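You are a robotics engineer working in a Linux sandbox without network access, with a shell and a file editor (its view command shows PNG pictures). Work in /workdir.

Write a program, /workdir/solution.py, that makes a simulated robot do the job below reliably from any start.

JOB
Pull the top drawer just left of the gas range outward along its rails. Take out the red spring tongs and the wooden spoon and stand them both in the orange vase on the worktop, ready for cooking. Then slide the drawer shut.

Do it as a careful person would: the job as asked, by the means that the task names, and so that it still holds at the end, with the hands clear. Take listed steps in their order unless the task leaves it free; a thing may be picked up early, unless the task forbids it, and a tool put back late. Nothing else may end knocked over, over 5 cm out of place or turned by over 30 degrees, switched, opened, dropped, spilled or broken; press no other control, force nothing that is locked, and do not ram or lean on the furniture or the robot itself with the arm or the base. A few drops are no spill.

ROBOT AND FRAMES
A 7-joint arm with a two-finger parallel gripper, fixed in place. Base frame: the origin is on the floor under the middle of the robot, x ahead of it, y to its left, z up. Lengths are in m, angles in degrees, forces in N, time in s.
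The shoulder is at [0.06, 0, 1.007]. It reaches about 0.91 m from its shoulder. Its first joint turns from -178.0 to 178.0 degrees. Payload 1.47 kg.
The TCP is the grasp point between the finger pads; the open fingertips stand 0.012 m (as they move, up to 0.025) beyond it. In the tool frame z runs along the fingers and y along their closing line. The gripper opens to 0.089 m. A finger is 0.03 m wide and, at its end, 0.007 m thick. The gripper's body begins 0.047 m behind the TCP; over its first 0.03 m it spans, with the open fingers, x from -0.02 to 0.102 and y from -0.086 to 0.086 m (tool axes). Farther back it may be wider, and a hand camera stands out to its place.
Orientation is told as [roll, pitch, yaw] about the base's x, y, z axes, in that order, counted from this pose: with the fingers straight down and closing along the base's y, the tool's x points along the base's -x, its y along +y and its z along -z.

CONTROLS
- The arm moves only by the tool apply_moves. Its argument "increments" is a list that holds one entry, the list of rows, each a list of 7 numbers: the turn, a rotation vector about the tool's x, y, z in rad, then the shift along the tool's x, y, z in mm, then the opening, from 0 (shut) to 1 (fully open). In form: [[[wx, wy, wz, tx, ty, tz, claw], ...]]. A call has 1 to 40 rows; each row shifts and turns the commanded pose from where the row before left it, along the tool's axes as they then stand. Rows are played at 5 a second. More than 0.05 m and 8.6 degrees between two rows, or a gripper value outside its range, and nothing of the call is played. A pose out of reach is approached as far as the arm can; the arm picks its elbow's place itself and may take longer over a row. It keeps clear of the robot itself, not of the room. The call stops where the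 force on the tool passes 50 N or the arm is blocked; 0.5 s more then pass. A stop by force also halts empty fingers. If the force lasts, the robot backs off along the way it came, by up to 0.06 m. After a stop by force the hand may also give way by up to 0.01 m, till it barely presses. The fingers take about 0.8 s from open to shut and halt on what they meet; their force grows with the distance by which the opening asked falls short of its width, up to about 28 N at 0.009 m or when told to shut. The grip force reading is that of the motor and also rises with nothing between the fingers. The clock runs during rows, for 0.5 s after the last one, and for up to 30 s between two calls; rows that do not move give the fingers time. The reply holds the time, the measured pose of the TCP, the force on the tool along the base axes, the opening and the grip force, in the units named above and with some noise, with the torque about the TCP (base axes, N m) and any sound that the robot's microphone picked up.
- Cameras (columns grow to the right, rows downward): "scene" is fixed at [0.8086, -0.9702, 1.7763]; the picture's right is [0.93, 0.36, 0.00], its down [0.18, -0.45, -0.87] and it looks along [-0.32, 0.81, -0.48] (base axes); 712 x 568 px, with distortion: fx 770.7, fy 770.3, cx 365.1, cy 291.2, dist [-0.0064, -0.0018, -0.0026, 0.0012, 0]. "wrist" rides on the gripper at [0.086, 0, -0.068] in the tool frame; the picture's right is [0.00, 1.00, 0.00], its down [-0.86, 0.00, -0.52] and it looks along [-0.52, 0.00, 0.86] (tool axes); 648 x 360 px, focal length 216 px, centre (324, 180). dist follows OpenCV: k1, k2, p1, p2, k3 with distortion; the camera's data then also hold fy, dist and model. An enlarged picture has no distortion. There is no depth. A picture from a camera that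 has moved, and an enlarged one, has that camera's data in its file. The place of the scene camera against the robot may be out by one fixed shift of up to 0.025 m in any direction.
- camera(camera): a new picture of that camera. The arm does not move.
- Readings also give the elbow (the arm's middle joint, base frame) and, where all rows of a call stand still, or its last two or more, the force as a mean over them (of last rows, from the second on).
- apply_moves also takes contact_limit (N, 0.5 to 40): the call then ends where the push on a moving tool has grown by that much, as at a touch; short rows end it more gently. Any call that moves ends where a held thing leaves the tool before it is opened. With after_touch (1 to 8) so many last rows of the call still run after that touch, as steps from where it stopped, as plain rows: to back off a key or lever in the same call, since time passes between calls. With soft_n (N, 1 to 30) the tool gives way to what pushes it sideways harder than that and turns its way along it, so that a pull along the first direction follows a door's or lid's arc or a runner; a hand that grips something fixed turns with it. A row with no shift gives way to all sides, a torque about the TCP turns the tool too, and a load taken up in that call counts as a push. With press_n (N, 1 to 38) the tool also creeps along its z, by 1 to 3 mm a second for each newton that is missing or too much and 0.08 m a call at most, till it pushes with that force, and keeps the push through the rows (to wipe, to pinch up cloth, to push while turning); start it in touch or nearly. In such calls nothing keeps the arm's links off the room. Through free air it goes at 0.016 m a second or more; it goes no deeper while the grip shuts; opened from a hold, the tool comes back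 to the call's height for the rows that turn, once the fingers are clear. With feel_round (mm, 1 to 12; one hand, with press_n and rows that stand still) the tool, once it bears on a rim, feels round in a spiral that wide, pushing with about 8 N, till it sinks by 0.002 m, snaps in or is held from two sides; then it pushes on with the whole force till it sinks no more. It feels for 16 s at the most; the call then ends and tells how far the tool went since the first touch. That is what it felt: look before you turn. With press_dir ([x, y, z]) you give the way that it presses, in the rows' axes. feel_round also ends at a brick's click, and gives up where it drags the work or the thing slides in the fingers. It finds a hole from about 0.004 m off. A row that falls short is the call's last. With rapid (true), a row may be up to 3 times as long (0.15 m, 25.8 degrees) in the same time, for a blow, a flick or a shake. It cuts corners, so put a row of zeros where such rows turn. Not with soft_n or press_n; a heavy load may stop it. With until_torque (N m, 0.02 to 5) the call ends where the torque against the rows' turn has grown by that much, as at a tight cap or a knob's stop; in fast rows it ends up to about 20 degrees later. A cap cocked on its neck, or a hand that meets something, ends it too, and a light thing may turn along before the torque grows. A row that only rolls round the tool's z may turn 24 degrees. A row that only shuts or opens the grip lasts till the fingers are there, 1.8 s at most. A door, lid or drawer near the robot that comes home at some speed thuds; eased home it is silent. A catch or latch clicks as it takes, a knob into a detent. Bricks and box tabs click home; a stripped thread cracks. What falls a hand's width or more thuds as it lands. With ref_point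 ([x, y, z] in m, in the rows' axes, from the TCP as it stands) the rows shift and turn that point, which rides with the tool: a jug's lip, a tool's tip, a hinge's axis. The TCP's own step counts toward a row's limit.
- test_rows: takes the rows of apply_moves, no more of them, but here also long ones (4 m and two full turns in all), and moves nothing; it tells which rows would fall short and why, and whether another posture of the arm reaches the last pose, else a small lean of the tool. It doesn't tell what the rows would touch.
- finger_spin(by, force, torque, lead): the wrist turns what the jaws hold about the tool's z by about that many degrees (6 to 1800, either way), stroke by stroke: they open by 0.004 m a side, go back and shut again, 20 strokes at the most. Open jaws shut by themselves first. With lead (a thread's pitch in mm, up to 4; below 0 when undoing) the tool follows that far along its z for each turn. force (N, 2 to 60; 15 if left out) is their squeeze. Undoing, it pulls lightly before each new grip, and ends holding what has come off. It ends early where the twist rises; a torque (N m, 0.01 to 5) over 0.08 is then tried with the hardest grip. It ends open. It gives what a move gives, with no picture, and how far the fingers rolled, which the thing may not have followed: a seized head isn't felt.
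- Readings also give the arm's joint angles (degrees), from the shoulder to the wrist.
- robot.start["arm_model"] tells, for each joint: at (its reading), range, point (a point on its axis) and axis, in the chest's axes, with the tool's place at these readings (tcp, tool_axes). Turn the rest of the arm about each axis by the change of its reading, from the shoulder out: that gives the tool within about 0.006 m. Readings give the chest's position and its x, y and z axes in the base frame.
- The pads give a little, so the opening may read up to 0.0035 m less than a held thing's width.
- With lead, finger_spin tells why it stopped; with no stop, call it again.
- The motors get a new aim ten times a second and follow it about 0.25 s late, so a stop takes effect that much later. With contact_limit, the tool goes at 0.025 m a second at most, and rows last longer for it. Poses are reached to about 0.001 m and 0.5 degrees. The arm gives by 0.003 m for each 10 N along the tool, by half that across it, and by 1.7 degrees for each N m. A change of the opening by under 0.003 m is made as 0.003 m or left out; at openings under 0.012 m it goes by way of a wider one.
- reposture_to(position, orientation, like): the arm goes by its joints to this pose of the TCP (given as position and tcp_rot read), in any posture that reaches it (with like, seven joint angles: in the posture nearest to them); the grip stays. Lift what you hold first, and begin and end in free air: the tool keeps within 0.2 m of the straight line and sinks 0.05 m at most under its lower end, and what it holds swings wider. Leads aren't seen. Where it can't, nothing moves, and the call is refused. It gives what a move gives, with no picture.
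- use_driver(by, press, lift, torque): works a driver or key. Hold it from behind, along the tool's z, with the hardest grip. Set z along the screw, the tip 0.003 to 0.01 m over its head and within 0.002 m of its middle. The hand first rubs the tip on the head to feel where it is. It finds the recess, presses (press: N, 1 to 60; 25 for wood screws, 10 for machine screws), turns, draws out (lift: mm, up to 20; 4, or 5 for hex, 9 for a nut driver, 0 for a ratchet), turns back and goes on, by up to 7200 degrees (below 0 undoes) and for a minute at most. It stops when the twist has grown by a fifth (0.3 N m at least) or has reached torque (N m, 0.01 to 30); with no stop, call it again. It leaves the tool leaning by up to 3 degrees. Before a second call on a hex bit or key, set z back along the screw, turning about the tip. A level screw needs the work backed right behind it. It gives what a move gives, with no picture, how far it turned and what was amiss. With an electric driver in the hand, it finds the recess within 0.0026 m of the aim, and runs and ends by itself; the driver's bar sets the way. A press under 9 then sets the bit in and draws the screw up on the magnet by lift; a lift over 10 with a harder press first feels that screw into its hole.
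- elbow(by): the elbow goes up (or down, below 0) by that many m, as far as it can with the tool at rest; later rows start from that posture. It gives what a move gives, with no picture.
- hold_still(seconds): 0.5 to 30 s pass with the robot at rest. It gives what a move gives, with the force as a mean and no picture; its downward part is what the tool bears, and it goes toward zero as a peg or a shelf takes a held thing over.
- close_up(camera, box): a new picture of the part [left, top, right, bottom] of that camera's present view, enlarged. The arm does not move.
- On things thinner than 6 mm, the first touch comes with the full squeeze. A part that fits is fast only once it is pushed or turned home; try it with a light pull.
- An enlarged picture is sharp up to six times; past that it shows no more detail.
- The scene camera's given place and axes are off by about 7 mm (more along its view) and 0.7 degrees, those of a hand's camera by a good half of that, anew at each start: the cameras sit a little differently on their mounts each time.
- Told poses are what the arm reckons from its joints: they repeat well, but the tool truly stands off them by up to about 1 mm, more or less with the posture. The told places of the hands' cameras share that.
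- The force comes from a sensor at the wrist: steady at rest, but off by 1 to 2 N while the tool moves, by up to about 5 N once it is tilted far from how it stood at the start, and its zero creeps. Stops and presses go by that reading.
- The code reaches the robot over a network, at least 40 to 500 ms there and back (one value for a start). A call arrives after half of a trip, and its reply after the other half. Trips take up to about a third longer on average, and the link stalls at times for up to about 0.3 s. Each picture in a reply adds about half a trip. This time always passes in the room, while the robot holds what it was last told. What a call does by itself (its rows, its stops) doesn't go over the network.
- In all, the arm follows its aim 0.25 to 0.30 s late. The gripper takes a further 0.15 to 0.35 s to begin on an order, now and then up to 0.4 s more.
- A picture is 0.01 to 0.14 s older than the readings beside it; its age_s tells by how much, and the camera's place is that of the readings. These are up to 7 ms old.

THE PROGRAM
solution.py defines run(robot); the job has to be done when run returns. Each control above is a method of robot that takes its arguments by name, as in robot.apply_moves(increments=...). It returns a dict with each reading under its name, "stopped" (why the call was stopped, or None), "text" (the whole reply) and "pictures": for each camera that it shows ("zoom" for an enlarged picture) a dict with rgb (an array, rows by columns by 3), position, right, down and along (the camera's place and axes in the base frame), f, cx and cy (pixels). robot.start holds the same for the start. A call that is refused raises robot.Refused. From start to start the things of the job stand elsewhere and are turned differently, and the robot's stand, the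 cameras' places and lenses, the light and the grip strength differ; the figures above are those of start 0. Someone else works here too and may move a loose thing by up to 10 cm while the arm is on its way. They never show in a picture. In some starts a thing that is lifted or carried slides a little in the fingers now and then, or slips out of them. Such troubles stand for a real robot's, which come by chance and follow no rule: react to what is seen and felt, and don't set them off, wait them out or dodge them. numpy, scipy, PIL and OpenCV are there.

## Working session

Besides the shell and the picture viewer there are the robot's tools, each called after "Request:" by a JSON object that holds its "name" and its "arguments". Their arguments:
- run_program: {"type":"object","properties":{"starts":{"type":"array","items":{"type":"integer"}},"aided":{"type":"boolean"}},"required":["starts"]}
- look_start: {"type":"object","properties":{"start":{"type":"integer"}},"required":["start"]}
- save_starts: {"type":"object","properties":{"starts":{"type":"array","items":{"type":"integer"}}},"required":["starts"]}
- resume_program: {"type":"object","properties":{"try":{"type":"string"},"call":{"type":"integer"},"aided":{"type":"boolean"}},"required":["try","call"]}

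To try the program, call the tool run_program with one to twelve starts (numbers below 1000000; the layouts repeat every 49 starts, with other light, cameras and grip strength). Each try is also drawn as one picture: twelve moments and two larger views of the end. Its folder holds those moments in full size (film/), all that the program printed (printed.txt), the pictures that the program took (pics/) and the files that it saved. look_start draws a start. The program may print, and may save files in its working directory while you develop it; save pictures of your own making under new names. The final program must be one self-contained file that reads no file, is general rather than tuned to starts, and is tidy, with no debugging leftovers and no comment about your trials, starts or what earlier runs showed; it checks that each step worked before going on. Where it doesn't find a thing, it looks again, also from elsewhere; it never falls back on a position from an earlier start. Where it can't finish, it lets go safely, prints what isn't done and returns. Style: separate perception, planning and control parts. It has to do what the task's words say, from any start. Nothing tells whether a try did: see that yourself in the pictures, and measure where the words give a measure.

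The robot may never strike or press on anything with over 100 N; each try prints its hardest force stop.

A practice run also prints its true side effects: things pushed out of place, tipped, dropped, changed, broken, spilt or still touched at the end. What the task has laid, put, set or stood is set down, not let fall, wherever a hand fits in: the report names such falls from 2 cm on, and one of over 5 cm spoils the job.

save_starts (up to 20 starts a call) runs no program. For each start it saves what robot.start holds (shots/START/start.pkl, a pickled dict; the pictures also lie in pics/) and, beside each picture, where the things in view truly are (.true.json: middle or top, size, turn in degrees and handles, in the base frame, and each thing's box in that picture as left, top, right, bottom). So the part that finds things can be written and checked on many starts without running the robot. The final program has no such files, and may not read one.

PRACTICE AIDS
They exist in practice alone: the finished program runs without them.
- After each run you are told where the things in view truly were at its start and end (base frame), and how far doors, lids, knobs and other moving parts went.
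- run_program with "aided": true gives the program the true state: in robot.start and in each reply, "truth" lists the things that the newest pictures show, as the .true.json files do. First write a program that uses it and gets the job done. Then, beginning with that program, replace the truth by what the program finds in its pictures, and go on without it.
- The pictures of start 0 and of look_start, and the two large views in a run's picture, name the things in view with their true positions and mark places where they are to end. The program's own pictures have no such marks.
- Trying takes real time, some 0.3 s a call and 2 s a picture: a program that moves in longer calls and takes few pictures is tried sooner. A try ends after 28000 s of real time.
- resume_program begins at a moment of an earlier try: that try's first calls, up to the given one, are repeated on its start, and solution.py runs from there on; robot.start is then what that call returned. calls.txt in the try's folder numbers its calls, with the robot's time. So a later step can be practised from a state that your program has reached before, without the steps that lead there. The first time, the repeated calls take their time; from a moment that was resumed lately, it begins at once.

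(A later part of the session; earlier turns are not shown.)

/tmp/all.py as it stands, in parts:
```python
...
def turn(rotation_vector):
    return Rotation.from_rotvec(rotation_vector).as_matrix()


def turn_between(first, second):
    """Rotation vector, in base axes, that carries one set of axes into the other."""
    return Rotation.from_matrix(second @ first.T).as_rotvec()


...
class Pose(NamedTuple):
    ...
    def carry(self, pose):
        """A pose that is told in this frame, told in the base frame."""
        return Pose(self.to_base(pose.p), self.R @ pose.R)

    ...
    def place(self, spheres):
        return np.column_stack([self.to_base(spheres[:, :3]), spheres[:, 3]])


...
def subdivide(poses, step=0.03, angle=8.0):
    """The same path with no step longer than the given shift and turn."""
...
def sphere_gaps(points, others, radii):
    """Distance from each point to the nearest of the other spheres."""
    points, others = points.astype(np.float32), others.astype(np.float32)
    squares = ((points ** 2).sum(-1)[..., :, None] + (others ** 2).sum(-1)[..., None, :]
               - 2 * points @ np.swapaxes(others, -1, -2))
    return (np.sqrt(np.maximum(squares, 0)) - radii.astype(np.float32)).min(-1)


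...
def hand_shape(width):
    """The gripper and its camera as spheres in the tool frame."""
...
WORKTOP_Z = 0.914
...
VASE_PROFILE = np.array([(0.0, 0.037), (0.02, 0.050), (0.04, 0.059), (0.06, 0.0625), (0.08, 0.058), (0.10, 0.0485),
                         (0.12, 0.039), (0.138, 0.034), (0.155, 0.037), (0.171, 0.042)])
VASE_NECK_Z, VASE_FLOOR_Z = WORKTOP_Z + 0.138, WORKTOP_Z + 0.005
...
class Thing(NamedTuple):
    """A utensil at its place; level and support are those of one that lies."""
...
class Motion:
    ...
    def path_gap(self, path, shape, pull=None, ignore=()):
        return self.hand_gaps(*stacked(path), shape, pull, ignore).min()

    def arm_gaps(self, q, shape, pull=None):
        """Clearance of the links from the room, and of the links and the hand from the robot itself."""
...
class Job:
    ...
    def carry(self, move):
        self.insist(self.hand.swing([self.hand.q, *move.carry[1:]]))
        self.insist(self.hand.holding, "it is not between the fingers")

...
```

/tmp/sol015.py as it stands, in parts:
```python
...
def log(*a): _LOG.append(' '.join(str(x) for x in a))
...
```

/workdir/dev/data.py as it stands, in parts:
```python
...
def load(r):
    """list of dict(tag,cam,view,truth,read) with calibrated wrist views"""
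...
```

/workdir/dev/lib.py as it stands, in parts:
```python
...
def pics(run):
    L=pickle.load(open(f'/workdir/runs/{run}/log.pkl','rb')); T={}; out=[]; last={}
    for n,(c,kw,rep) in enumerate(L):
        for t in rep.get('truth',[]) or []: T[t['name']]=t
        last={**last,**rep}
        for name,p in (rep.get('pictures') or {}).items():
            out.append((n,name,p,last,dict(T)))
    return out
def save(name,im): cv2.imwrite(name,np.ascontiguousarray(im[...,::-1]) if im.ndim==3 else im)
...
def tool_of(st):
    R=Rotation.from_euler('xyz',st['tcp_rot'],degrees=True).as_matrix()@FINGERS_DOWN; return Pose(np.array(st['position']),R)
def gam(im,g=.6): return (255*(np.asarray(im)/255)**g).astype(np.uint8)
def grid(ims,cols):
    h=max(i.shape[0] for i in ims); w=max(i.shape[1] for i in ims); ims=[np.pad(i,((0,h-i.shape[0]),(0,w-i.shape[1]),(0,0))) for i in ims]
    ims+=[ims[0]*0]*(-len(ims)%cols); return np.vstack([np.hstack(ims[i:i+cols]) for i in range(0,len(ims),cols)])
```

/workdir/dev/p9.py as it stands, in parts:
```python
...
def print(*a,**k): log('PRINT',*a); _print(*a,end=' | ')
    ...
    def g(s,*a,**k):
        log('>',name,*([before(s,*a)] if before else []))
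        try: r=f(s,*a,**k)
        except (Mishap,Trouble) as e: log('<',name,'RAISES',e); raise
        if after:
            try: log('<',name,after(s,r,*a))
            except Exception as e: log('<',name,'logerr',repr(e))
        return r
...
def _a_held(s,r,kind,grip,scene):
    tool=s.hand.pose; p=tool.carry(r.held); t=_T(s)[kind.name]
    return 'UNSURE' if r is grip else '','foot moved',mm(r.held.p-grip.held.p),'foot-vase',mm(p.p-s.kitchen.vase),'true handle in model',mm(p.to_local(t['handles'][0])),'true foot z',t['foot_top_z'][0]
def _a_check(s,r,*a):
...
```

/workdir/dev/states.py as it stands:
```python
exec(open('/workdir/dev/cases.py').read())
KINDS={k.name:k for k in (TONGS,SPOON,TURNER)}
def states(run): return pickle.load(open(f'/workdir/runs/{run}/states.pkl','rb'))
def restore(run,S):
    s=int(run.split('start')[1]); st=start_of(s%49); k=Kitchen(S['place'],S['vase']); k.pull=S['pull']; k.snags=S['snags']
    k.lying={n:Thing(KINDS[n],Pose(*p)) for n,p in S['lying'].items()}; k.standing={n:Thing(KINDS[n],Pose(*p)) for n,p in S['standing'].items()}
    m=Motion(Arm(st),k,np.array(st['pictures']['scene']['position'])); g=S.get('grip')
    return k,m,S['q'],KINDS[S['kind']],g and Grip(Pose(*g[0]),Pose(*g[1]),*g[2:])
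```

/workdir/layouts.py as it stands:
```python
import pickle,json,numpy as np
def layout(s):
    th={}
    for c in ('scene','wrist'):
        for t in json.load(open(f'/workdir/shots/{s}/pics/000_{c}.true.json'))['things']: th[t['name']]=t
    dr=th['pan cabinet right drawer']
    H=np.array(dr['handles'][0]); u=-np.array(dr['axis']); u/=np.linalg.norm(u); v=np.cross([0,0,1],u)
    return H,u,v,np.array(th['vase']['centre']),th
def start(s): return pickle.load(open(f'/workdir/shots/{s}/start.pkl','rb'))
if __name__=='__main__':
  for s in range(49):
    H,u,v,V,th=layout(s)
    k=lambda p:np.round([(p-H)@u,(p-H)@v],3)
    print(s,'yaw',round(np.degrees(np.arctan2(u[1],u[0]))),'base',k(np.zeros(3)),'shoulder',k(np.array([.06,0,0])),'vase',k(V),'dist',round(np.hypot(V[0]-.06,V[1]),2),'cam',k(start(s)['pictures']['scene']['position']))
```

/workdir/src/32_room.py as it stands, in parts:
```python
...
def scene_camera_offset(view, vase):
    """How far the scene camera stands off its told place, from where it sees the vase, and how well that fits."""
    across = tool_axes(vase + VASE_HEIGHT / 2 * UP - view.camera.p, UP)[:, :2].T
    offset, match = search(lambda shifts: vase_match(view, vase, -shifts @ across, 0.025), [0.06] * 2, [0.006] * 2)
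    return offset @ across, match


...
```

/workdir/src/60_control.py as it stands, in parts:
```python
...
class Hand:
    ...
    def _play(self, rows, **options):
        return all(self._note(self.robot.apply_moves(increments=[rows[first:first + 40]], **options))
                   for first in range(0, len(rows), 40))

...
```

View /tmp/v/a.png

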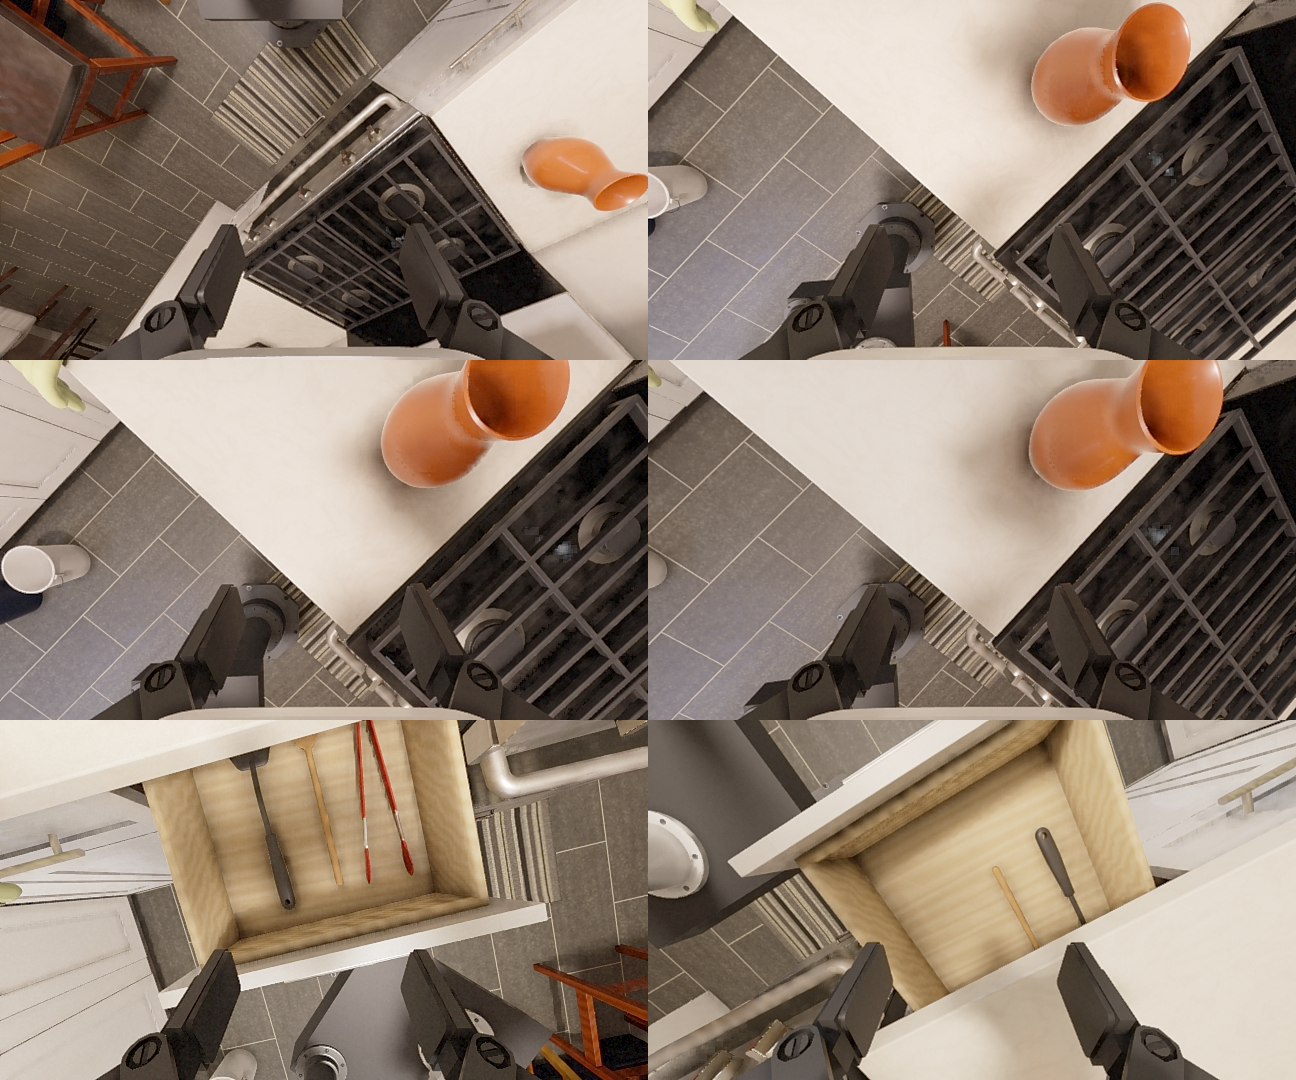

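```bash
cd /workdir && grep -n "" runs/015_start112/calls.log | sed -n '60,400p' | grep -v "repos\|aim\|> track\|> held\|> look\|> try" | sed 's/q \[[^]]*\]//; s/stopped in row.*//; s/np.float64//g; s/true handle in model/H/' | cut -c1-190 | head -150
```

```text
60:< held_now ('', 'foot moved', [0, 0, -41], 'foot-vase', [24, -41, 12], 'H', [117, 1, -23], 'true foot z', 0.928)
61:  #52 apply t142  [0.0919, 0.7608, 1.1677] F [-0.7, -0.4, -0.4] w 0.0241     
62:  #53 apply t145  [0.1586, 0.6667, 1.1918] F [-1.1, -0.4, -0.2] w 0.0241     
63:< try_to_stand True
64:> check_vase
65:  #54 apply t147  [0.1585, 0.667, 1.192] F [-0.9, -0.2, -0.4] w 0.0886     
69:< track_vase ((0.003), [2, -2])
70:< check_vase [('ton', 'foot', [9, -23, 6], 'handle', [116, 0, -9], [0.928, 1.2])]
72:< track_vase ((0.003), [2, -2])
73:  #60 apply t157  [0.1084, 0.6086, 1.2112] F [-0.5, -0.3, -0.4] w 0.0886     
76:< look_over ('FOUND', ['floor', 'pull 0.252 true 0.252', 'tur [-4, -4, 8] tilt0 at [-0.13, 0.11, 0.2, 0.11]', 'woo [2, -2, 2] tilt0 at [-0.11, 0.02, 0.19, 0.02]'])
77:> carry_out ('wooden spoon', 'lay L75 t-20 c-1 r0', 'cost 3.0 -0.0')
78:  #63 apply t168 cpu6 [0.275, 0.2611, 0.9418] F [-0.6, -0.4, -0.3] w 0.0255     
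85:  #69 apply t184  [0.227, 0.3935, 0.7976] F [-0.7, -0.4, -0.7] w 0.0255   {'contact_limit': 10}  
88:  #71 apply t188  [0.2261, 0.3935, 0.7612] F [-1.0, -1.0, 0.9] w 0.0255   {'contact_limit': 3} STOP 
89:  #72 apply t189  [0.2259, 0.3935, 0.7612] F [-0.6, -0.5, 0.3] w 0.0255     
90:  #73 apply t191  [0.2257, 0.3934, 0.7623] F [-0.6, -0.5, 0.1] w 0.0119     
91:> lift
92:  #74 apply t209  [0.2268, 0.1972, 1.1348] F [-0.8, -0.6, -0.7] w 0.0119   {'contact_limit': 10}  
93:> lay
95:  #76 apply t214  [0.3188, 0.4849, 0.9791] F [-0.4, -0.3, -0.6] w 0.0119     
96:  #77 apply t217  [0.3191, 0.4855, 0.9435] F [-0.7, -1.1, 0.2] w 0.0119   {'contact_limit': 5} STOP 
97:  #78 apply t219  [0.3191, 0.4856, 0.9435] F [-0.6, -0.4, -0.2] w 0.0259     
98:  #79 apply t222  [0.3189, 0.4862, 1.0211] F [-0.2, -0.4, -0.5] w 0.0259     
100:< track_vase ((0.002), [2, -2])
101:  #81 apply t225  [0.319, 0.4863, 1.0212] F [-0.3, -0.5, -0.4] w 0.0886     
104:< look_over ('FOUND', ['worktop', 'pull 0.252 true 0.252', 'tur [-4, -4, 8] tilt0 at [-0.13, 0.11, 0.2, 0.11]', 'woo [0, -1, -1] tilt0 at [0.01, -0.13, 0.16, 0.13]'])
105:> carry_out ('wooden spoon', 'stand L200 t-0 c-1 r0', 'cost -0.0 1.3')
106:  #84 apply t236 cpu6 [0.1893, 0.5268, 1.1867] F [-0.2, -0.5, -0.1] w 0.0255     
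110:  #87 apply t243  [0.2054, 0.5524, 0.9749] F [-0.7, -0.8, -0.1] w 0.0255   {'contact_limit': 10}  
113:  #89 apply t247  [0.2055, 0.5518, 0.9389] F [-0.5, -0.6, 1.0] w 0.0255   {'contact_limit': 3} STOP 
114:  #90 apply t248  [0.2055, 0.5518, 0.939] F [-0.6, -0.5, 0.6] w 0.0255     
115:  #91 apply t250  [0.2054, 0.5518, 0.9389] F [-0.7, -0.4, 0.3] w 0.0119     
116:> lift
117:  #92 apply t256  [0.2045, 0.5517, 1.0357] F [-0.7, -0.6, -0.9] w 0.0119   {'contact_limit': 10}  
122:< track_vase ((0.001), [2, -2])
123:  #96 apply t264  [0.1283, 0.696, 1.3004] F [-1.0, -0.7, -0.6] w 0.0119     
125:< track_vase ((0.001), [2, -2])
127:< held_now ('', 'foot moved', [-12, 0, 9], 'foot-vase', [-5, -10, 210], 'H', [78, 0, 5], 'true foot z', 1.105)
128:< try_to_stand False
129:< carry_out RAISES it cannot be stood in the vase as it is held
130:PRINT The wooden spoon: it cannot be stood in the vase as it is held
131:> set_aside
133:< held_now ('', 'foot moved', [-1, 0, -2], 'foot-vase', [1, -15, 197], 'H', [88, 0, -1], 'true foot z', 1.105)
134:> lay
138:  #104 apply t279  [0.1962, 0.4866, 0.9748] F [-0.7, -1.1, -0.8] w 0.0115     
139:  #105 apply t282  [0.1966, 0.4877, 0.9389] F [-0.7, -1.0, 0.5] w 0.0115   {'contact_limit': 5} STOP 
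140:  #106 apply t284  [0.1966, 0.4877, 0.9389] F [-0.6, -0.4, 0.0] w 0.0262     
141:  #107 apply t287  [0.1965, 0.4863, 1.0173] F [0.0, -0.3, 0.0] w 0.0262     
143:< track_vase ((0.001), [2, -2])
144:  #109 apply t290  [0.1964, 0.4864, 1.0172] F [0.0, -0.6, 0.2] w 0.0889     
147:< look_over ('FOUND', ['worktop', 'pull 0.252 true 0.252', 'tur [-4, -4, 8] tilt0 at [-0.13, 0.11, 0.2, 0.11]', 'woo [-1, 0, 0] tilt0 at [0.05, -0.15, 0.05, 0.15]'])
148:> carry_out ('wooden spoon', 'stand L200 t10 c-1 r0', 'cost -0.0 1.1')
149:  #112 apply t301 cpu6 [0.1896, 0.4863, 1.1869] F [-0.9, -0.5, -0.3] w 0.0259     
153:  #115 apply t307  [0.1936, 0.4892, 0.9776] F [-0.4, -0.5, -0.3] w 0.0259   {'contact_limit': 10}  
156:  #117 apply t309  [0.1937, 0.4892, 0.9776] F [-0.4, -0.5, -0.2] w 0.0259     
157:  #118 apply t312  [0.1943, 0.4896, 1.0195] F [-0.7, -0.3, -0.6] w 0.0259     
158:< carry_out RAISES it does not lie where it was seen
159:PRINT The wooden spoon: it does not lie where it was seen
161:< track_vase ((0.001), [2, -2])
162:  #120 apply t315  [0.1943, 0.4896, 1.0192] F [-0.6, -0.3, -1.0] w 0.0889     
165:< look_over ('FOUND', ['worktop', 'pull 0.252 true 0.252', 'tur [-4, -4, 8] tilt0 at [-0.13, 0.11, 0.2, 0.11]', 'woo [-1, 0, 2] tilt13 at [0.12, -0.12, 0.16, 0.18]'])
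166:> carry_out ('wooden spoon', 'stand L200 t10 c1 r0', 'cost -0.0 1.1')
167:  #123 apply t326 cpu7 [0.1904, 0.4888, 1.1867] F [-0.5, -0.6, 0.1] w 0.0262     
172:  #127 apply t336  [0.1608, 0.5833, 0.9775] F [-0.8, -0.2, -0.2] w 0.0262   {'contact_limit': 10}  
175:  #129 apply t340  [0.1607, 0.5838, 0.9412] F [-0.4, -0.1, 0.8] w 0.0262   {'contact_limit': 3} STOP 
176:  #130 apply t342  [0.1607, 0.5838, 0.9412] F [-0.7, 0.0, 0.2] w 0.0262     
177:  #131 apply t344  [0.1607, 0.5837, 0.9421] F [-0.2, -0.3, 0.2] w 0.0119     
178:> lift
179:  #132 apply t349  [0.1599, 0.5829, 1.0369] F [-0.5, -0.1, -0.9] w 0.0119   {'contact_limit': 10}  
185:< track_vase ((0.001), [2, -2])
186:  #137 apply t358  [0.1292, 0.6929, 1.3041] F [-1.4, -0.8, -0.7] w 0.0119     
188:< track_vase ((0.002), [2, -2])
190:< held_now ('', 'foot moved', [3, 1, 5], 'foot-vase', [-3, -10, 200], 'H', [88, -1, 3], 'true foot z', 1.106)
191:  #140 apply t369  [0.1612, 0.7402, 1.1426] F [-0.6, -0.1, -0.1] w 0.0115   {'contact_limit': 3} STOP 
193:< held_now ('', 'foot moved', [3, 2, -1], 'foot-vase', [-11, 4, 37], 'H', [88, 0, 1], 'true foot z', 0.946)
194:  #143 apply t376  [0.1877, 0.6236, 1.3033] F [-0.8, -1.0, -0.7] w 0.0115     
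195:< try_to_stand False
199:< track_vase ((0.001), [2, -2])
200:  #146 apply t383  [0.1251, 0.7046, 1.3013] F [-0.8, -0.5, -1.0] w 0.0115     
202:< track_vase ((0.001), [2, -2])
204:< held_now ('', 'foot moved', [4, 0, 2], 'foot-vase', [-9, -5, 197], 'H', [88, 0, 2], 'true foot z', 1.103)
205:  #149 apply t391  [0.1264, 0.7377, 1.213] F [-0.8, -0.8, -0.9] w 0.0115   {'contact_limit': 3} STOP 
207:< held_now ('', 'foot moved', [3, 2, -1], 'foot-vase', [-5, 14, 104], 'H', [88, 2, 1], 'true foot z', 1.012)
208:  #152 apply t397  [0.1788, 0.6345, 1.304] F [-1.2, 0.1, -0.5] w 0.0115     
209:< try_to_stand False
213:< track_vase ((0.001), [2, -2])
214:  #155 apply t404  [0.128, 0.6866, 1.301] F [-1.1, -0.8, -0.6] w 0.0115     
216:< track_vase ((0.001), [2, -2])
218:< held_now ('', 'foot moved', [3, 1, 0], 'foot-vase', [-6, -24, 195], 'H', [87, 0, 1], 'true foot z', 1.102)
219:  #158 apply t413  [0.1295, 0.7139, 1.1729] F [-0.9, -1.5, 0.5] w 0.0115   {'contact_limit': 3} STOP 
221:< held_now ('', 'foot moved', [3, 2, -1], 'foot-vase', [-5, 4, 69], 'H', [88, 2, 1], 'true foot z', 0.974)
222:  #161 apply t419  [0.1794, 0.6143, 1.302] F [-0.5, -0.4, -0.7] w 0.0115     
223:< try_to_stand False
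227:< track_vase ((0.001), [2, -2])
228:  #164 apply t426  [0.1331, 0.6975, 1.3003] F [-0.7, 0.4, -0.6] w 0.0115     
230:< track_vase ((0.001), [2, -2])
232:< held_now ('', 'foot moved', [5, 3, 5], 'foot-vase', [-4, -11, 196], 'H', [88, 0, 4], 'true foot z', 1.101)
233:  #167 apply t436  [0.1439, 0.7712, 1.1726] F [-0.2, 0.1, -0.7] w 0.0115   {'contact_limit': 3} STOP 
235:< held_now ('', 'foot moved', [3, 1, -2], 'foot-vase', [-7, -10, 59], 'H', [88, 0, 0], 'true foot z', 0.969)
236:  #170 apply t443  [0.1864, 0.6257, 1.3024] F [-0.6, -0.4, -0.7] w 0.0115     
237:< try_to_stand False
241:< track_vase ((0.001), [2, -2])
242:  #173 apply t450  [0.13, 0.6938, 1.3] F [-0.3, -0.8, -0.5] w 0.0115     
244:< track_vase ((0.002), [2, -2])
246:< held_now ('', 'foot moved', [5, 2, 13], 'foot-vase', [-8, -1, 199], 'H', [88, 0, 8], 'true foot z', 1.103)
247:  #176 apply t454  [0.1336, 0.6963, 1.3033] F [-0.4, -0.7, -0.5] w 0.0115     
249:< track_vase ((0.001), [2, -2])
251:< held_now ('', 'foot moved', [3, 2, 1], 'foot-vase', [8, -22, 195], 'H', [89, 2, 2], 'true foot z', 1.102)
252:  #179 apply t458  [0.1317, 0.6956, 1.3024] F [-0.8, -0.5, -0.4] w 0.0115     
254:< track_vase ((0.0), [2, -2])
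256:< held_now ('', 'foot moved', [2, 1, -1], 'foot-vase', [-1, -17, 195], 'H', [88, 0, 0], 'true foot z', 1.103)
257:  #182 apply t466  [0.1284, 0.7271, 1.2088] F [-1.2, -1.7, -1.3] w 0.0115   {'contact_limit': 3} STOP 
259:< held_now ('', 'foot moved', [5, 2, 2], 'foot-vase', [0, 9, 102], 'H', [88, 1, 1], 'true foot z', 1.009)
260:  #185 apply t472  [0.1842, 0.6231, 1.3034] F [-0.5, -0.9, -0.3] w 0.0112     
261:< try_to_stand False
265:< track_vase ((0.001), [2, -2])
266:  #188 apply t478  [0.1218, 0.6946, 1.3002] F [-0.9, -0.4, -0.5] w 0.0112     
268:< track_vase ((0.001), [2, -2])
270:< held_now ('', 'foot moved', [3, 2, -2], 'foot-vase', [-7, -17, 195], 'H', [87, 1, 0], 'true foot z', 1.102)
271:< try_to_stand False
272:< carry_out RAISES it does not reach the vase's floor
273:PRINT The wooden spoon: it does not reach the vase's floor
274:> set_aside
276:< held_now ('', 'foot moved', [4, 2, -2], 'foot-vase', [-7, -17, 195], 'H', [87, 1, 0], 'true foot z', 1.102)
277:> lay
280:  #195 apply t493  [0.1964, 0.4901, 0.9777] F [-0.6, -0.5, -0.3] w 0.0112     
281:  #196 apply t496  [0.1975, 0.4907, 0.9422] F [-0.2, -0.9, 1.0] w 0.0112   {'contact_limit': 5} STOP 
282:  #197 apply t498  [0.1974, 0.4906, 0.9431] F [0.0, -1.2, 2.7] w 0.0259     
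283:  #198 apply t501  [0.1961, 0.4896, 1.0182] F [-0.3, -0.5, -0.1] w 0.0259     
285:< track_vase ((0.001), [2, -2])
286:  #200 apply t504  [0.197, 0.4894, 1.0186] F [-0.3, -0.5, -0.2] w 0.0886     
289:< look_over ('FOUND', ['worktop', 'pull 0.252 true 0.252', 'tur [-4, -4, 8] tilt0 at [-0.13, 0.11, 0.2, 0.11]', 'woo [-1, 0, -1] tilt0 at [0.05, -0.15, 0.05, 0.15]'])
290:> carry_out ('wooden spoon', 'stand L200 t-0 c1 r0', 'cost -0.0 1.9')
291:  #203 apply t517 cpu8 [0.2476, 0.4288, 1.1871] F [-0.5, -0.7, 0.2] w 0.0255     
295:  #206 apply t525  [0.2001, 0.4882, 0.9763] F [-0.2, -0.9, 0.0] w 0.0255   {'contact_limit': 10}  
298:  #208 apply t529  [0.1999, 0.488, 0.9392] F [-0.1, -0.4, 0.9] w 0.0255   {'contact_limit': 3} STOP 
299:  #209 apply t530  [0.1999, 0.488, 0.9392] F [-0.1, -0.5, 0.0] w 0.0255     
300:  #210 apply t532  [0.1998, 0.488, 0.9394] F [-0.4, -0.4, 0.3] w 0.0119     
301:> lift
302:  #211 apply t537  [0.2002, 0.4887, 1.0353] F [-0.5, -0.3, -0.9] w 0.0119   {'contact_limit': 10}  
307:< track_vase ((0.001), [2, -2])
308:  #215 apply t545  [0.1277, 0.6969, 1.3007] F [-0.4, -0.4, -1.0] w 0.0119     
310:< track_vase ((0.001), [2, -2])
312:< held_now ('', 'foot moved', [1, 0, 12], 'foot-vase', [-8, -4, 200], 'H', [89, -1, 8], 'true foot z', 1.105)
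313:  #218 apply t549  [0.131, 0.6972, 1.3001] F [-0.7, -0.4, -0.5] w 0.0119     
315:< track_vase ((0.001), [2, -2])
317:< held_now ('', 'foot moved', [2, 0, 0], 'foot-vase', [8, -23, 195], 'H', [88, 0, 0], 'true foot z', 1.102)
318:  #221 apply t552  [0.1291, 0.6981, 1.2986] F [-0.9, -0.5, -0.2] w 0.0119     
320:< track_vase ((0.002), [2, -2])
```

```bash
cd /workdir && for r in runs/015_*; do echo "$r: $(grep '< track_vase' $r/calls.log | sed 's/< track_vase //; s/np.float64//g; s/[()]//g; s/, /,/g' | uniq -f0 | awk -F'[' '{print "["$2}' | uniq | tr '\n' ' ')  pulls: $(grep -o 'pull 0.[0-9]* true 0.[0-9]*' $r/calls.log | awk '{printf "%d ",($2-$4)*1000}')"; done
```

```text
runs/015_start107: [1,8] [0,8]   pulls: 3 2 
runs/015_start112: [2,-2]   pulls: -31 0 0 0 0 0 0 
runs/015_start118: [0,-1]   pulls: 0 0 0 0 
runs/015_start124: [2,2]   pulls: -28 1 1 3 3 3 
runs/015_start127: [2,-3]   pulls: 0 0 0 
runs/015_start128: [-2,-5]   pulls: 1 1 1 
runs/015_start129: [-1,-2]   pulls: 1 1 1 1 
runs/015_start131: [0,0]   pulls: 1 1 1 
runs/015_start133: [-12,9] [-11,10]   pulls: 0 2 2 2 
runs/015_start135: [12,-2]   pulls: -1 -1 -31 -33 -33 -33 -33 -33 
runs/015_start139: [-2,-3]   pulls: -32 -33 -37 -37 -37 -38 -38 -38 -37 -37 -37 -38 
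runs/015_start141:   pulls: 
```

```bash
cd /workdir && cat > /tmp/e2.py <<'E'
exec(open('/workdir/dev/lib.py').read())
P={p[0]:p for p in pics('015_start112')}
ims=[]
for n in (58,141,150,159,168,183):
    for m in (n-1,n,n+1):
        if m in P and P[m][1]=='zoom': ims.append(cv2.resize(gam(P[m][2]['rgb'],.8),(430,430))); break
ims+=[cv2.resize(gam(P[m][2]['rgb'],.8)[:,144:504],(430,430)) for m in (142,151,160)]
save('/tmp/v/a.png',grid(ims,3))
E
python3 /tmp/e2.py; grep -h "< held_now\|< check_vase" runs/015_start{107,118,124,127,128,129,131,133}/calls.log | sed 's/np.float64//g; s/true handle in model/H/; s/< //; s/true foot z/z/' | tr -d "'" | cut -c1-150 | grep -v "foot-vase, \[[^]]*, [12][0-9][0-9]\]"
```

```text
held_now (, foot moved, [-3, -2, 8], foot-vase, [-12, 0, 1], H, [118, -1, -1], z, 0.929)
check_vase [(ton, foot, [-23, -5, 4], handle, [116, 3, 7], [0.926, 1.197])]
held_now (, foot moved, [-10, -3, -17], foot-vase, [15, 11, 10], H, [83, 0, -9], z, 0.911)
check_vase [(ton, foot, [-28, -1, 6], handle, [116, -4, -9], [0.926, 1.197]), (woo, foot, [30, -3, -1], handle, [93, -8, 6], [0.909, 1.204])]
held_now (, foot moved, [-2, -1, -19], foot-vase, [-11, -36, 6], H, [117, -1, -7], z, 0.928)
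check_vase [(ton, foot, [-10, -31, 7], handle, [115, 0, -6], [0.926, 1.196])]
held_now (, foot moved, [-11, 0, 6], foot-vase, [27, 16, 12], H, [85, -1, 6], z, 0.912)
check_vase [(ton, foot, [-10, -31, 8], handle, [115, -1, -6], [0.926, 1.196]), (woo, foot, [26, 19, 7], handle, [90, -5, 5], [0.912, 1.21])]
held_now (, foot moved, [-6, -2, -6], foot-vase, [-17, -8, 9], H, [112, 1, -4], z, 0.928)
check_vase [(ton, foot, [-21, -8, 5], handle, [116, 0, -4], [0.928, 1.198])]
held_now (UNSURE, foot moved, [0, 0, 0], foot-vase, [27, 8, 5], H, [90, 0, 1], z, 0.914)
check_vase [(ton, foot, [-20, -10, 5], handle, [116, 0, -3], [0.928, 1.198]), (woo, foot, [38, -3, 10], handle, [89, 9, 8], [0.914, 1.205])]
held_now (, foot moved, [2, 0, -21], foot-vase, [-3, -38, 4], H, [120, 0, -9], z, 0.928)
check_vase [(ton, foot, [-2, -32, 5], handle, [117, 1, -7], [0.926, 1.197])]
held_now (UNSURE, foot moved, [0, 0, 0], foot-vase, [-14, 21, -3], H, [95, 1, -14], z, 0.911)
check_vase [(ton, foot, [-1, -28, 2], handle, [119, 1, -6], [0.926, 1.197]), (woo, foot, [3, 13, -1], handle, [91, 11, -7], [0.91, 1.209])]
held_now (, foot moved, [-4, -2, 2], foot-vase, [-15, 3, 2], H, [116, 1, 2], z, 0.928)
check_vase [(ton, foot, [-30, 5, 3], handle, [118, -1, 5], [0.925, 1.195])]
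held_now (, foot moved, [-7, 0, 20], foot-vase, [41, 8, 11], H, [86, 0, 12], z, 0.916)
check_vase [(ton, foot, [-33, 9, 6], handle, [115, 1, 6], [0.925, 1.194]), (woo, foot, [42, 20, 10], handle, [89, -13, 3], [0.912, 1.204])]
held_now (, foot moved, [-5, 3, -4], foot-vase, [-21, 1, 6], H, [113, -1, -1], z, 0.928)
check_vase [(ton, foot, [-30, -2, 5], handle, [116, 1, -5], [0.926, 1.196])]
held_now (UNSURE, foot moved, [0, 0, 0], foot-vase, [27, 11, 3], H, [92, 0, -1], z, 0.913)
check_vase [(ton, foot, [-30, -2, 5], handle, [116, 1, -5], [0.926, 1.196]), (woo, foot, [38, 17, 13], handle, [86, -2, 8], [0.913, 1.205])]
held_now (, foot moved, [4, 0, 13], foot-vase, [-19, -25, 5], H, [117, -2, -7], z, 0.928)
check_vase [(ton, foot, [-19, -23, 7], handle, [114, 0, -3], [0.926, 1.196])]
held_now (, foot moved, [-3, -2, -3], foot-vase, [5, 23, 6], H, [88, 0, -2], z, 0.911)
check_vase [(ton, foot, [-22, -22, 7], handle, [115, -3, -5], [0.926, 1.196]), (woo, foot, [6, 16, 5], handle, [87, -5, 2], [0.911, 1.21])]
held_now (, foot moved, [-9, 0, 0], foot-vase, [11, -14, 13], H, [110, -1, 2], z, 0.932)
check_vase [(ton, foot, [17, -18, 2], handle, [115, 2, 9], [0.927, 1.197])]
held_now (UNSURE, foot moved, [0, 0, 0], foot-vase, [-19, 17, 4], H, [92, -1, 3], z, 0.912)
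check_vase [(ton, foot, [16, -12, 3], handle, [113, 4, 9], [0.927, 1.197]), (woo, foot, [-33, 20, 19], handle, [84, -10, 13], [0.911, 1.202])]
```

View /tmp/v/a.png

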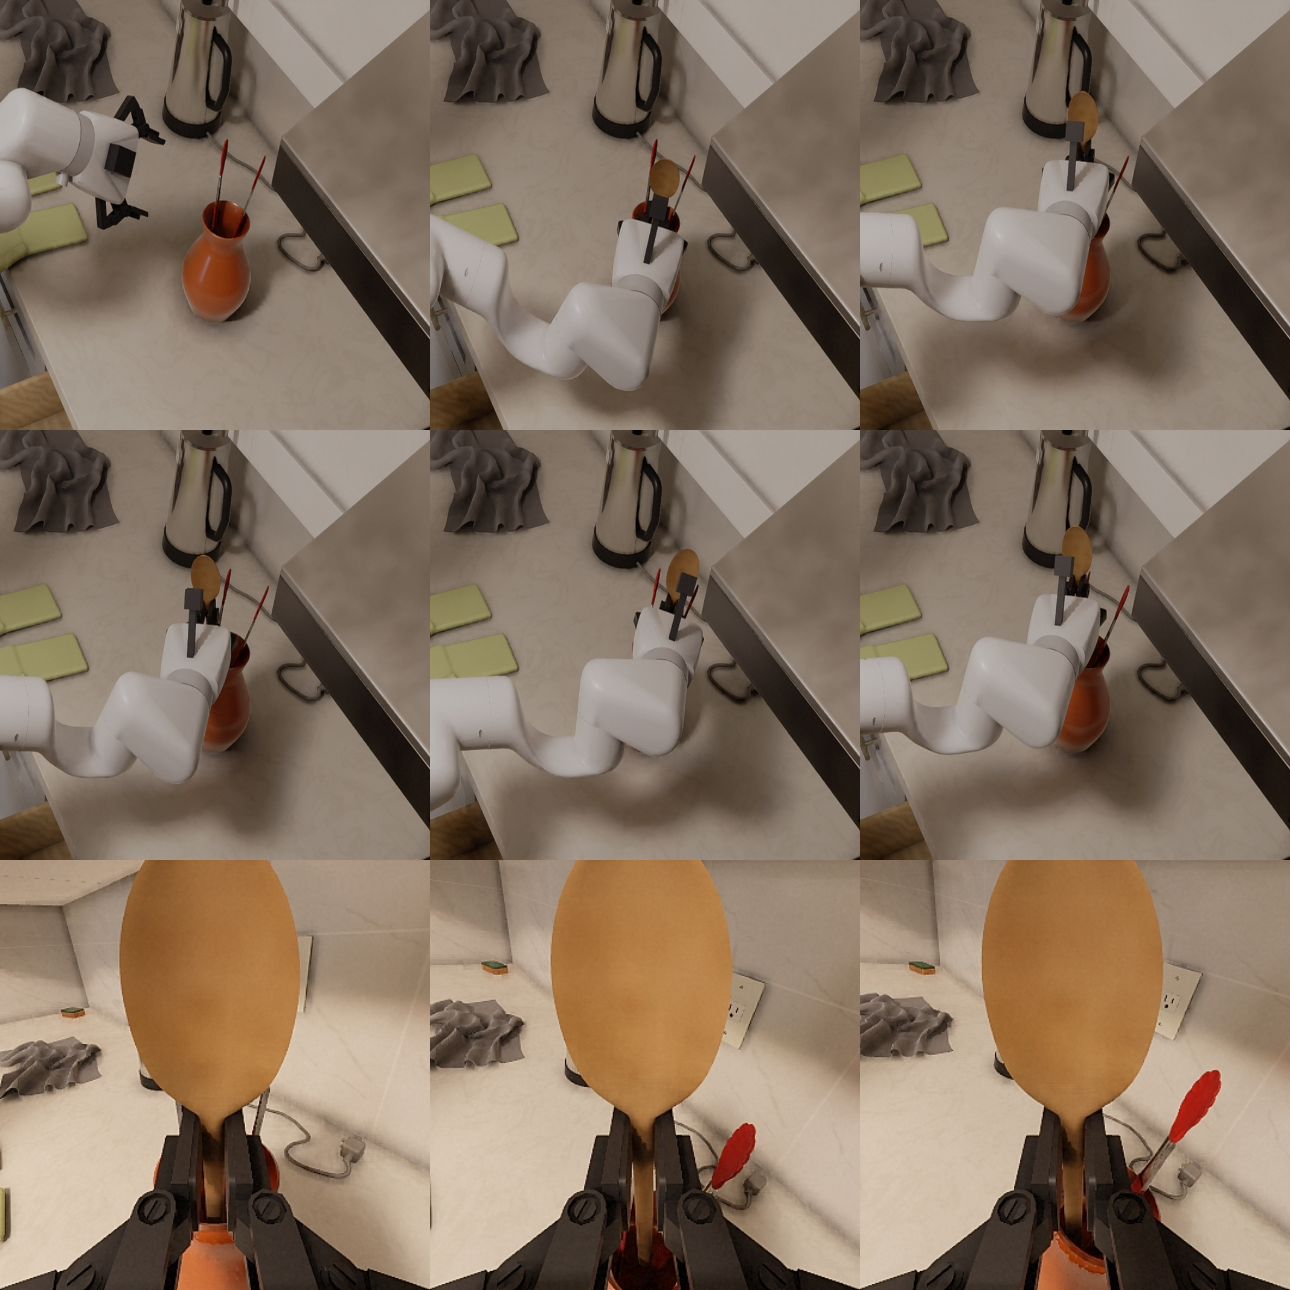

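```bash
cd /workdir && cat > /tmp/e3.py <<'E'
exec(open('/workdir/dev/states.py').read())
run='015_start112'; L=pickle.load(open(f'runs/{run}/log.pkl','rb')); SS=states(run)
held=[S for S in SS if S['what']=='held']; print([(S['line'],S['ok']) for S in held])
lines=open(f'runs/{run}/calls.log').read().split('\n')
for n in [int(l.split()[0][1:]) for l in lines if "'contact_limit': 3} STOP" in l]:
    rep=L[n][2]; tool=tool_of(rep)
    if tool.p[2]<1.05: continue
    ln=[i for i,l in enumerate(lines) if l.startswith('  #%d '%n)][0]
    S=([S for S in held if S['line']>ln] or held[-1:])[0]; k,m,q,kind,g=restore(run,S)
    if n<100: continue
    sp=Thing(kind,tool.carry(g.held)).spheres; tg=k.standing['tongs'].spheres; H=tool.place(hand_shape(.012))
    gs=sphere_gaps(sp[:,:3],tg[:,:3],tg[:,3])-sp[:,3]; gh=sphere_gaps(H[:,:3],tg[:,:3],tg[:,3])-H[:,3]
    h=sp[:,2]-WORKTOP_Z; wall=np.where(h<.171,np.interp(h,*VASE_PROFILE.T)-.005-np.linalg.norm(sp[:,:2]-k.vase[:2],axis=1)-sp[:,3],1)
    print(n,'spoon-tongs %.0f at h%.0f'%(gs.min()*1e3,h[gs.argmin()]*1e3),'hand-tongs %.0f'%(gh.min()*1e3),'spoon-wall %.0f at h%.0f'%(wall.min()*1e3,h[wall.argmin()]*1e3),'hand-room %.0f'%(1e3*m.path_gap([tool],hand_shape(.012),ignore=('tongs',))),'arm %.0f'%(1e3*m.arm_gaps(np.radians(rep['joint angles'])[None],hand_shape(.012))[0]),'F',rep['force'],rep['torque'],L[n-3][2]['force'],rep['stopped'][:20],len(L[n][1]['increments'][0]))
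print(L[140][2]['text'][:1500])
E
python3 /tmp/e3.py; sed -n 320,345p runs/015_start112/calls.log | grep -v "repos\|> " | sed 's/q \[[^]]*\]//; s/stopped in row.*//; s/np.float64//g; s/true handle in model/H/' | cut -c1-190
```

```text
[(128, False), (195, True), (209, True), (223, True), (237, True), (261, True), (271, True), (327, True)]
140 spoon-tongs 3 at h78 hand-tongs 38 spoon-wall 11 at h159 hand-room 43 arm 39 F [-0.6, -0.1, -0.1] [0.16, 0.02, -0.16] [-1.4, -0.8, -0.7] stopped in row 13: t 14
149 spoon-tongs 4 at h122 hand-tongs 27 spoon-wall 15 at h134 hand-room 78 arm 60 F [-0.8, -0.8, -0.9] [-0.09, 0.08, -0.01] [-0.8, -0.5, -1.0] stopped in row 9: th 14
158 spoon-tongs -1 at h143 hand-tongs 36 spoon-wall 6 at h155 hand-room 72 arm 57 F [-0.9, -1.5, 0.5] [-0.21, 0.14, 0.04] [-1.1, -0.8, -0.6] stopped in row 10: t 13
167 spoon-tongs -3 at h77 hand-tongs 10 spoon-wall 21 at h136 hand-room 68 arm 58 F [-0.2, 0.1, -0.7] [0.1, -0.16, -0.09] [-0.7, 0.4, -0.6] stopped in row 10: t 13
182 spoon-tongs -1 at h108 hand-tongs 34 spoon-wall 22 at h131 hand-room 78 arm 59 F [-1.2, -1.7, -1.3] [-0.09, 0.16, -0.1] [-0.8, -0.5, -0.4] stopped in row 8: th 13
224 spoon-tongs -1 at h97 hand-tongs 16 spoon-wall 17 at h144 hand-room 78 arm 54 F [-1.0, -1.6, -0.5] [-0.12, 0.05, -0.12] [-0.9, -0.5, -0.2] stopped in row 8: th 13
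233 spoon-tongs -0 at h243 hand-tongs 3 spoon-wall 10 at h142 hand-room 14 arm 51 F [-1.3, -0.3, 1.0] [0.02, 0.05, -0.12] [-1.0, -0.7, -0.5] stopped in row 14: t 14
t: 369.4
position: [0.1612, 0.7402, 1.1426]
tcp_rot: [-141.6, 86.4, 177.5]
force: [-0.6, -0.1, -0.1]
torque: [0.16, 0.02, -0.16]
grip_width: 0.0115
grasp_force: 28.0
joint angles: [78.6, 41.5, -22.5, 70.1, 110.5, 84.0, -106.9]
elbow: [0.1251, 0.2221, 1.194]
joints allow a turn about the tool's z of: [280.0, -70.0]
chest position: [0.0001, 0.0, 1.0069]
chest axes: [[1.0, 0.0, 0.0], [0.0, 1.0, 0.0], [0.0, 0.0, 1.0]]
stopped in row 13: the force on the tool changed by as much as was asked; the commanded pose now lies on the row's line, as far along as the tool got
< track_vase ((0.002), [2, -2])
< held_now ('', 'foot moved', [2, 1, 4], 'foot-vase', [-3, -12, 196], 'H', [88, 0, 3], 'true foot z', 1.103)
  #224 apply t561  [0.1149, 0.738, 1.1997] F [-1.0, -1.6, -0.5] w 0.0115   {'contact_limit': 3} STOP 
< held_now ('', 'foot moved', [2, 2, -1], 'foot-vase', [10, -1, 91], 'H', [88, 2, 0], 'true foot z', 0.999)
  #227 apply t567  [0.1826, 0.6231, 1.2977] F [-1.0, -0.2, -0.2] w 0.0115     
< try_to_stand False
< track_vase ((0.001), [2, -2])
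  #230 apply t573  [0.1209, 0.7052, 1.2985] F [-1.0, -0.7, -0.5] w 0.0115     
< track_vase ((0.002), [2, -2])
< held_now ('', 'foot moved', [2, 0, 8], 'foot-vase', [-12, 2, 198], 'H', [89, -1, 7], 'true foot z', 1.104)
  #233 apply t585  [0.1296, 0.7736, 1.1156] F [-1.3, -0.3, 1.0] w 0.0115   {'contact_limit': 3} STOP 
< held_now ('', 'foot moved', [2, 2, 1], 'foot-vase', [-20, 7, 5], 'H', [89, 2, 3], 'true foot z', 0.916)
  #236 apply t589  [0.1303, 0.7744, 1.1158] F [-0.1, -0.5, 0.2] w 0.0255     
  #237 apply t592  [0.1973, 0.6805, 1.134] F [-1.0, -0.4, -0.3] w 0.0259     
< try_to_stand True
  #238 apply t594  [0.1972, 0.6804, 1.134] F [-0.8, -0.6, -0.5] w 0.0889     
```

```bash
cd /workdir && cat > /tmp/e4.py <<'E'
exec(open('/workdir/dev/states.py').read())
run='015_start112'; L=pickle.load(open(f'runs/{run}/log.pkl','rb')); SS=states(run)
k=restore(run,[S for S in SS if S['what']=='held'][1])[0]; t=k.standing['tongs'].pose
print('tongs foot',np.round((t.p-k.vase)*1e3),'axes',np.round(t.R.T,2), 'neck',np.round((t.p+t.R[:,0]*(VASE_NECK_Z-t.p[2])/t.R[2,0]-k.vase)*1e3))
for n in (140,149,158,167,182,224,233):
    b=[m for m in range(n-1,0,-1) if L[m][0]=='apply_moves'][0]; a=[m for m in range(n+1,n+9) if L[m][0]=='apply_moves'][0]
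    pose=tool_of(L[b][2]); path=[pose]
    for r in L[n][1]['increments'][0]: pose=pose.carry(Pose(np.array(r[3:6])/1e3,turn(np.array(r[:3])))); path.append(pose)
    fine=subdivide(path,.0005,1); now=tool_of(L[n][2]); i=np.argmin([np.linalg.norm(p.p-now.p) for p in fine])
    print(n,'dF',np.round(np.array(L[n][2]['force'])-L[b][2]['force'],1),'T',L[n][2]['torque'],'T0',L[b][2]['torque'],'T1',L[a][2]['torque'],'off line',np.round((now.p-fine[i].p)*1e3,1),'turn off',np.round(np.degrees(turn_between(fine[i].R,now.R)),1),'facing',np.round(now.R[:,2],2))
E
python3 /tmp/e4.py
```

```text
tongs foot [  9. -23.   6.] axes [[-0.09  0.19  0.98]
 [-0.76 -0.65  0.06]
 [ 0.64 -0.74  0.2 ]] neck [ -3.   2. 138.]
140 dF [0.8 0.7 0.6] T [0.16, 0.02, -0.16] T0 [0.01, 0.01, -0.2] T1 [0.04, 0.01, -0.16] off line [0.5 0.6 0.1] turn off [ 0.1  0.1 -0.1] facing [-0.75  0.65  0.05]
149 dF [ 0.  -0.3  0.1] T [-0.09, 0.08, -0.01] T0 [0.07, 0.04, -0.11] T1 [0.02, -0.01, -0.07] off line [-1.1 -0.  -0.2] turn off [-0.5  0.4  0.1] facing [-0.76  0.64 -0.08]
158 dF [ 0.2 -0.7  1.1] T [-0.21, 0.14, 0.04] T0 [0.01, 0.0, -0.17] T1 [0.03, 0.02, -0.07] off line [-0.4 -1.6 -0.4] turn off [-0.6  0.7  0.4] facing [-0.76  0.65 -0.01]
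167 dF [ 0.5 -0.3 -0.1] T [0.1, -0.16, -0.09] T0 [0.01, 0.0, 0.01] T1 [0.03, 0.01, -0.08] off line [ 0.8  0.  -0.1] turn off [ 0.3 -0.3  0. ] facing [-0.77  0.61 -0.17]
182 dF [-0.4 -1.2 -0.9] T [-0.09, 0.16, -0.1] T0 [-0.01, -0.02, -0.09] T1 [0.01, -0.02, -0.12] off line [-0.1 -0.6 -0.4] turn off [-0.4 -0.1  0.7] facing [-0.73  0.68 -0.07]
224 dF [-0.1 -1.1 -0.3] T [-0.12, 0.05, -0.12] T0 [-0.04, -0.02, -0.11] T1 [-0.03, -0.02, -0.1] off line [-0.   0.1  0.2] turn off [-0.2  0.   0.1] facing [-0.64  0.77 -0.  ]
233 dF [-0.3  0.4  1.5] T [0.02, 0.05, -0.12] T0 [0.0, 0.02, -0.14] T1 [-0.01, 0.0, -0.14] off line [-1.  -0.4  0. ] turn off [ 0.1  0.3 -0.1] facing [-0.67  0.74  0.03]
```

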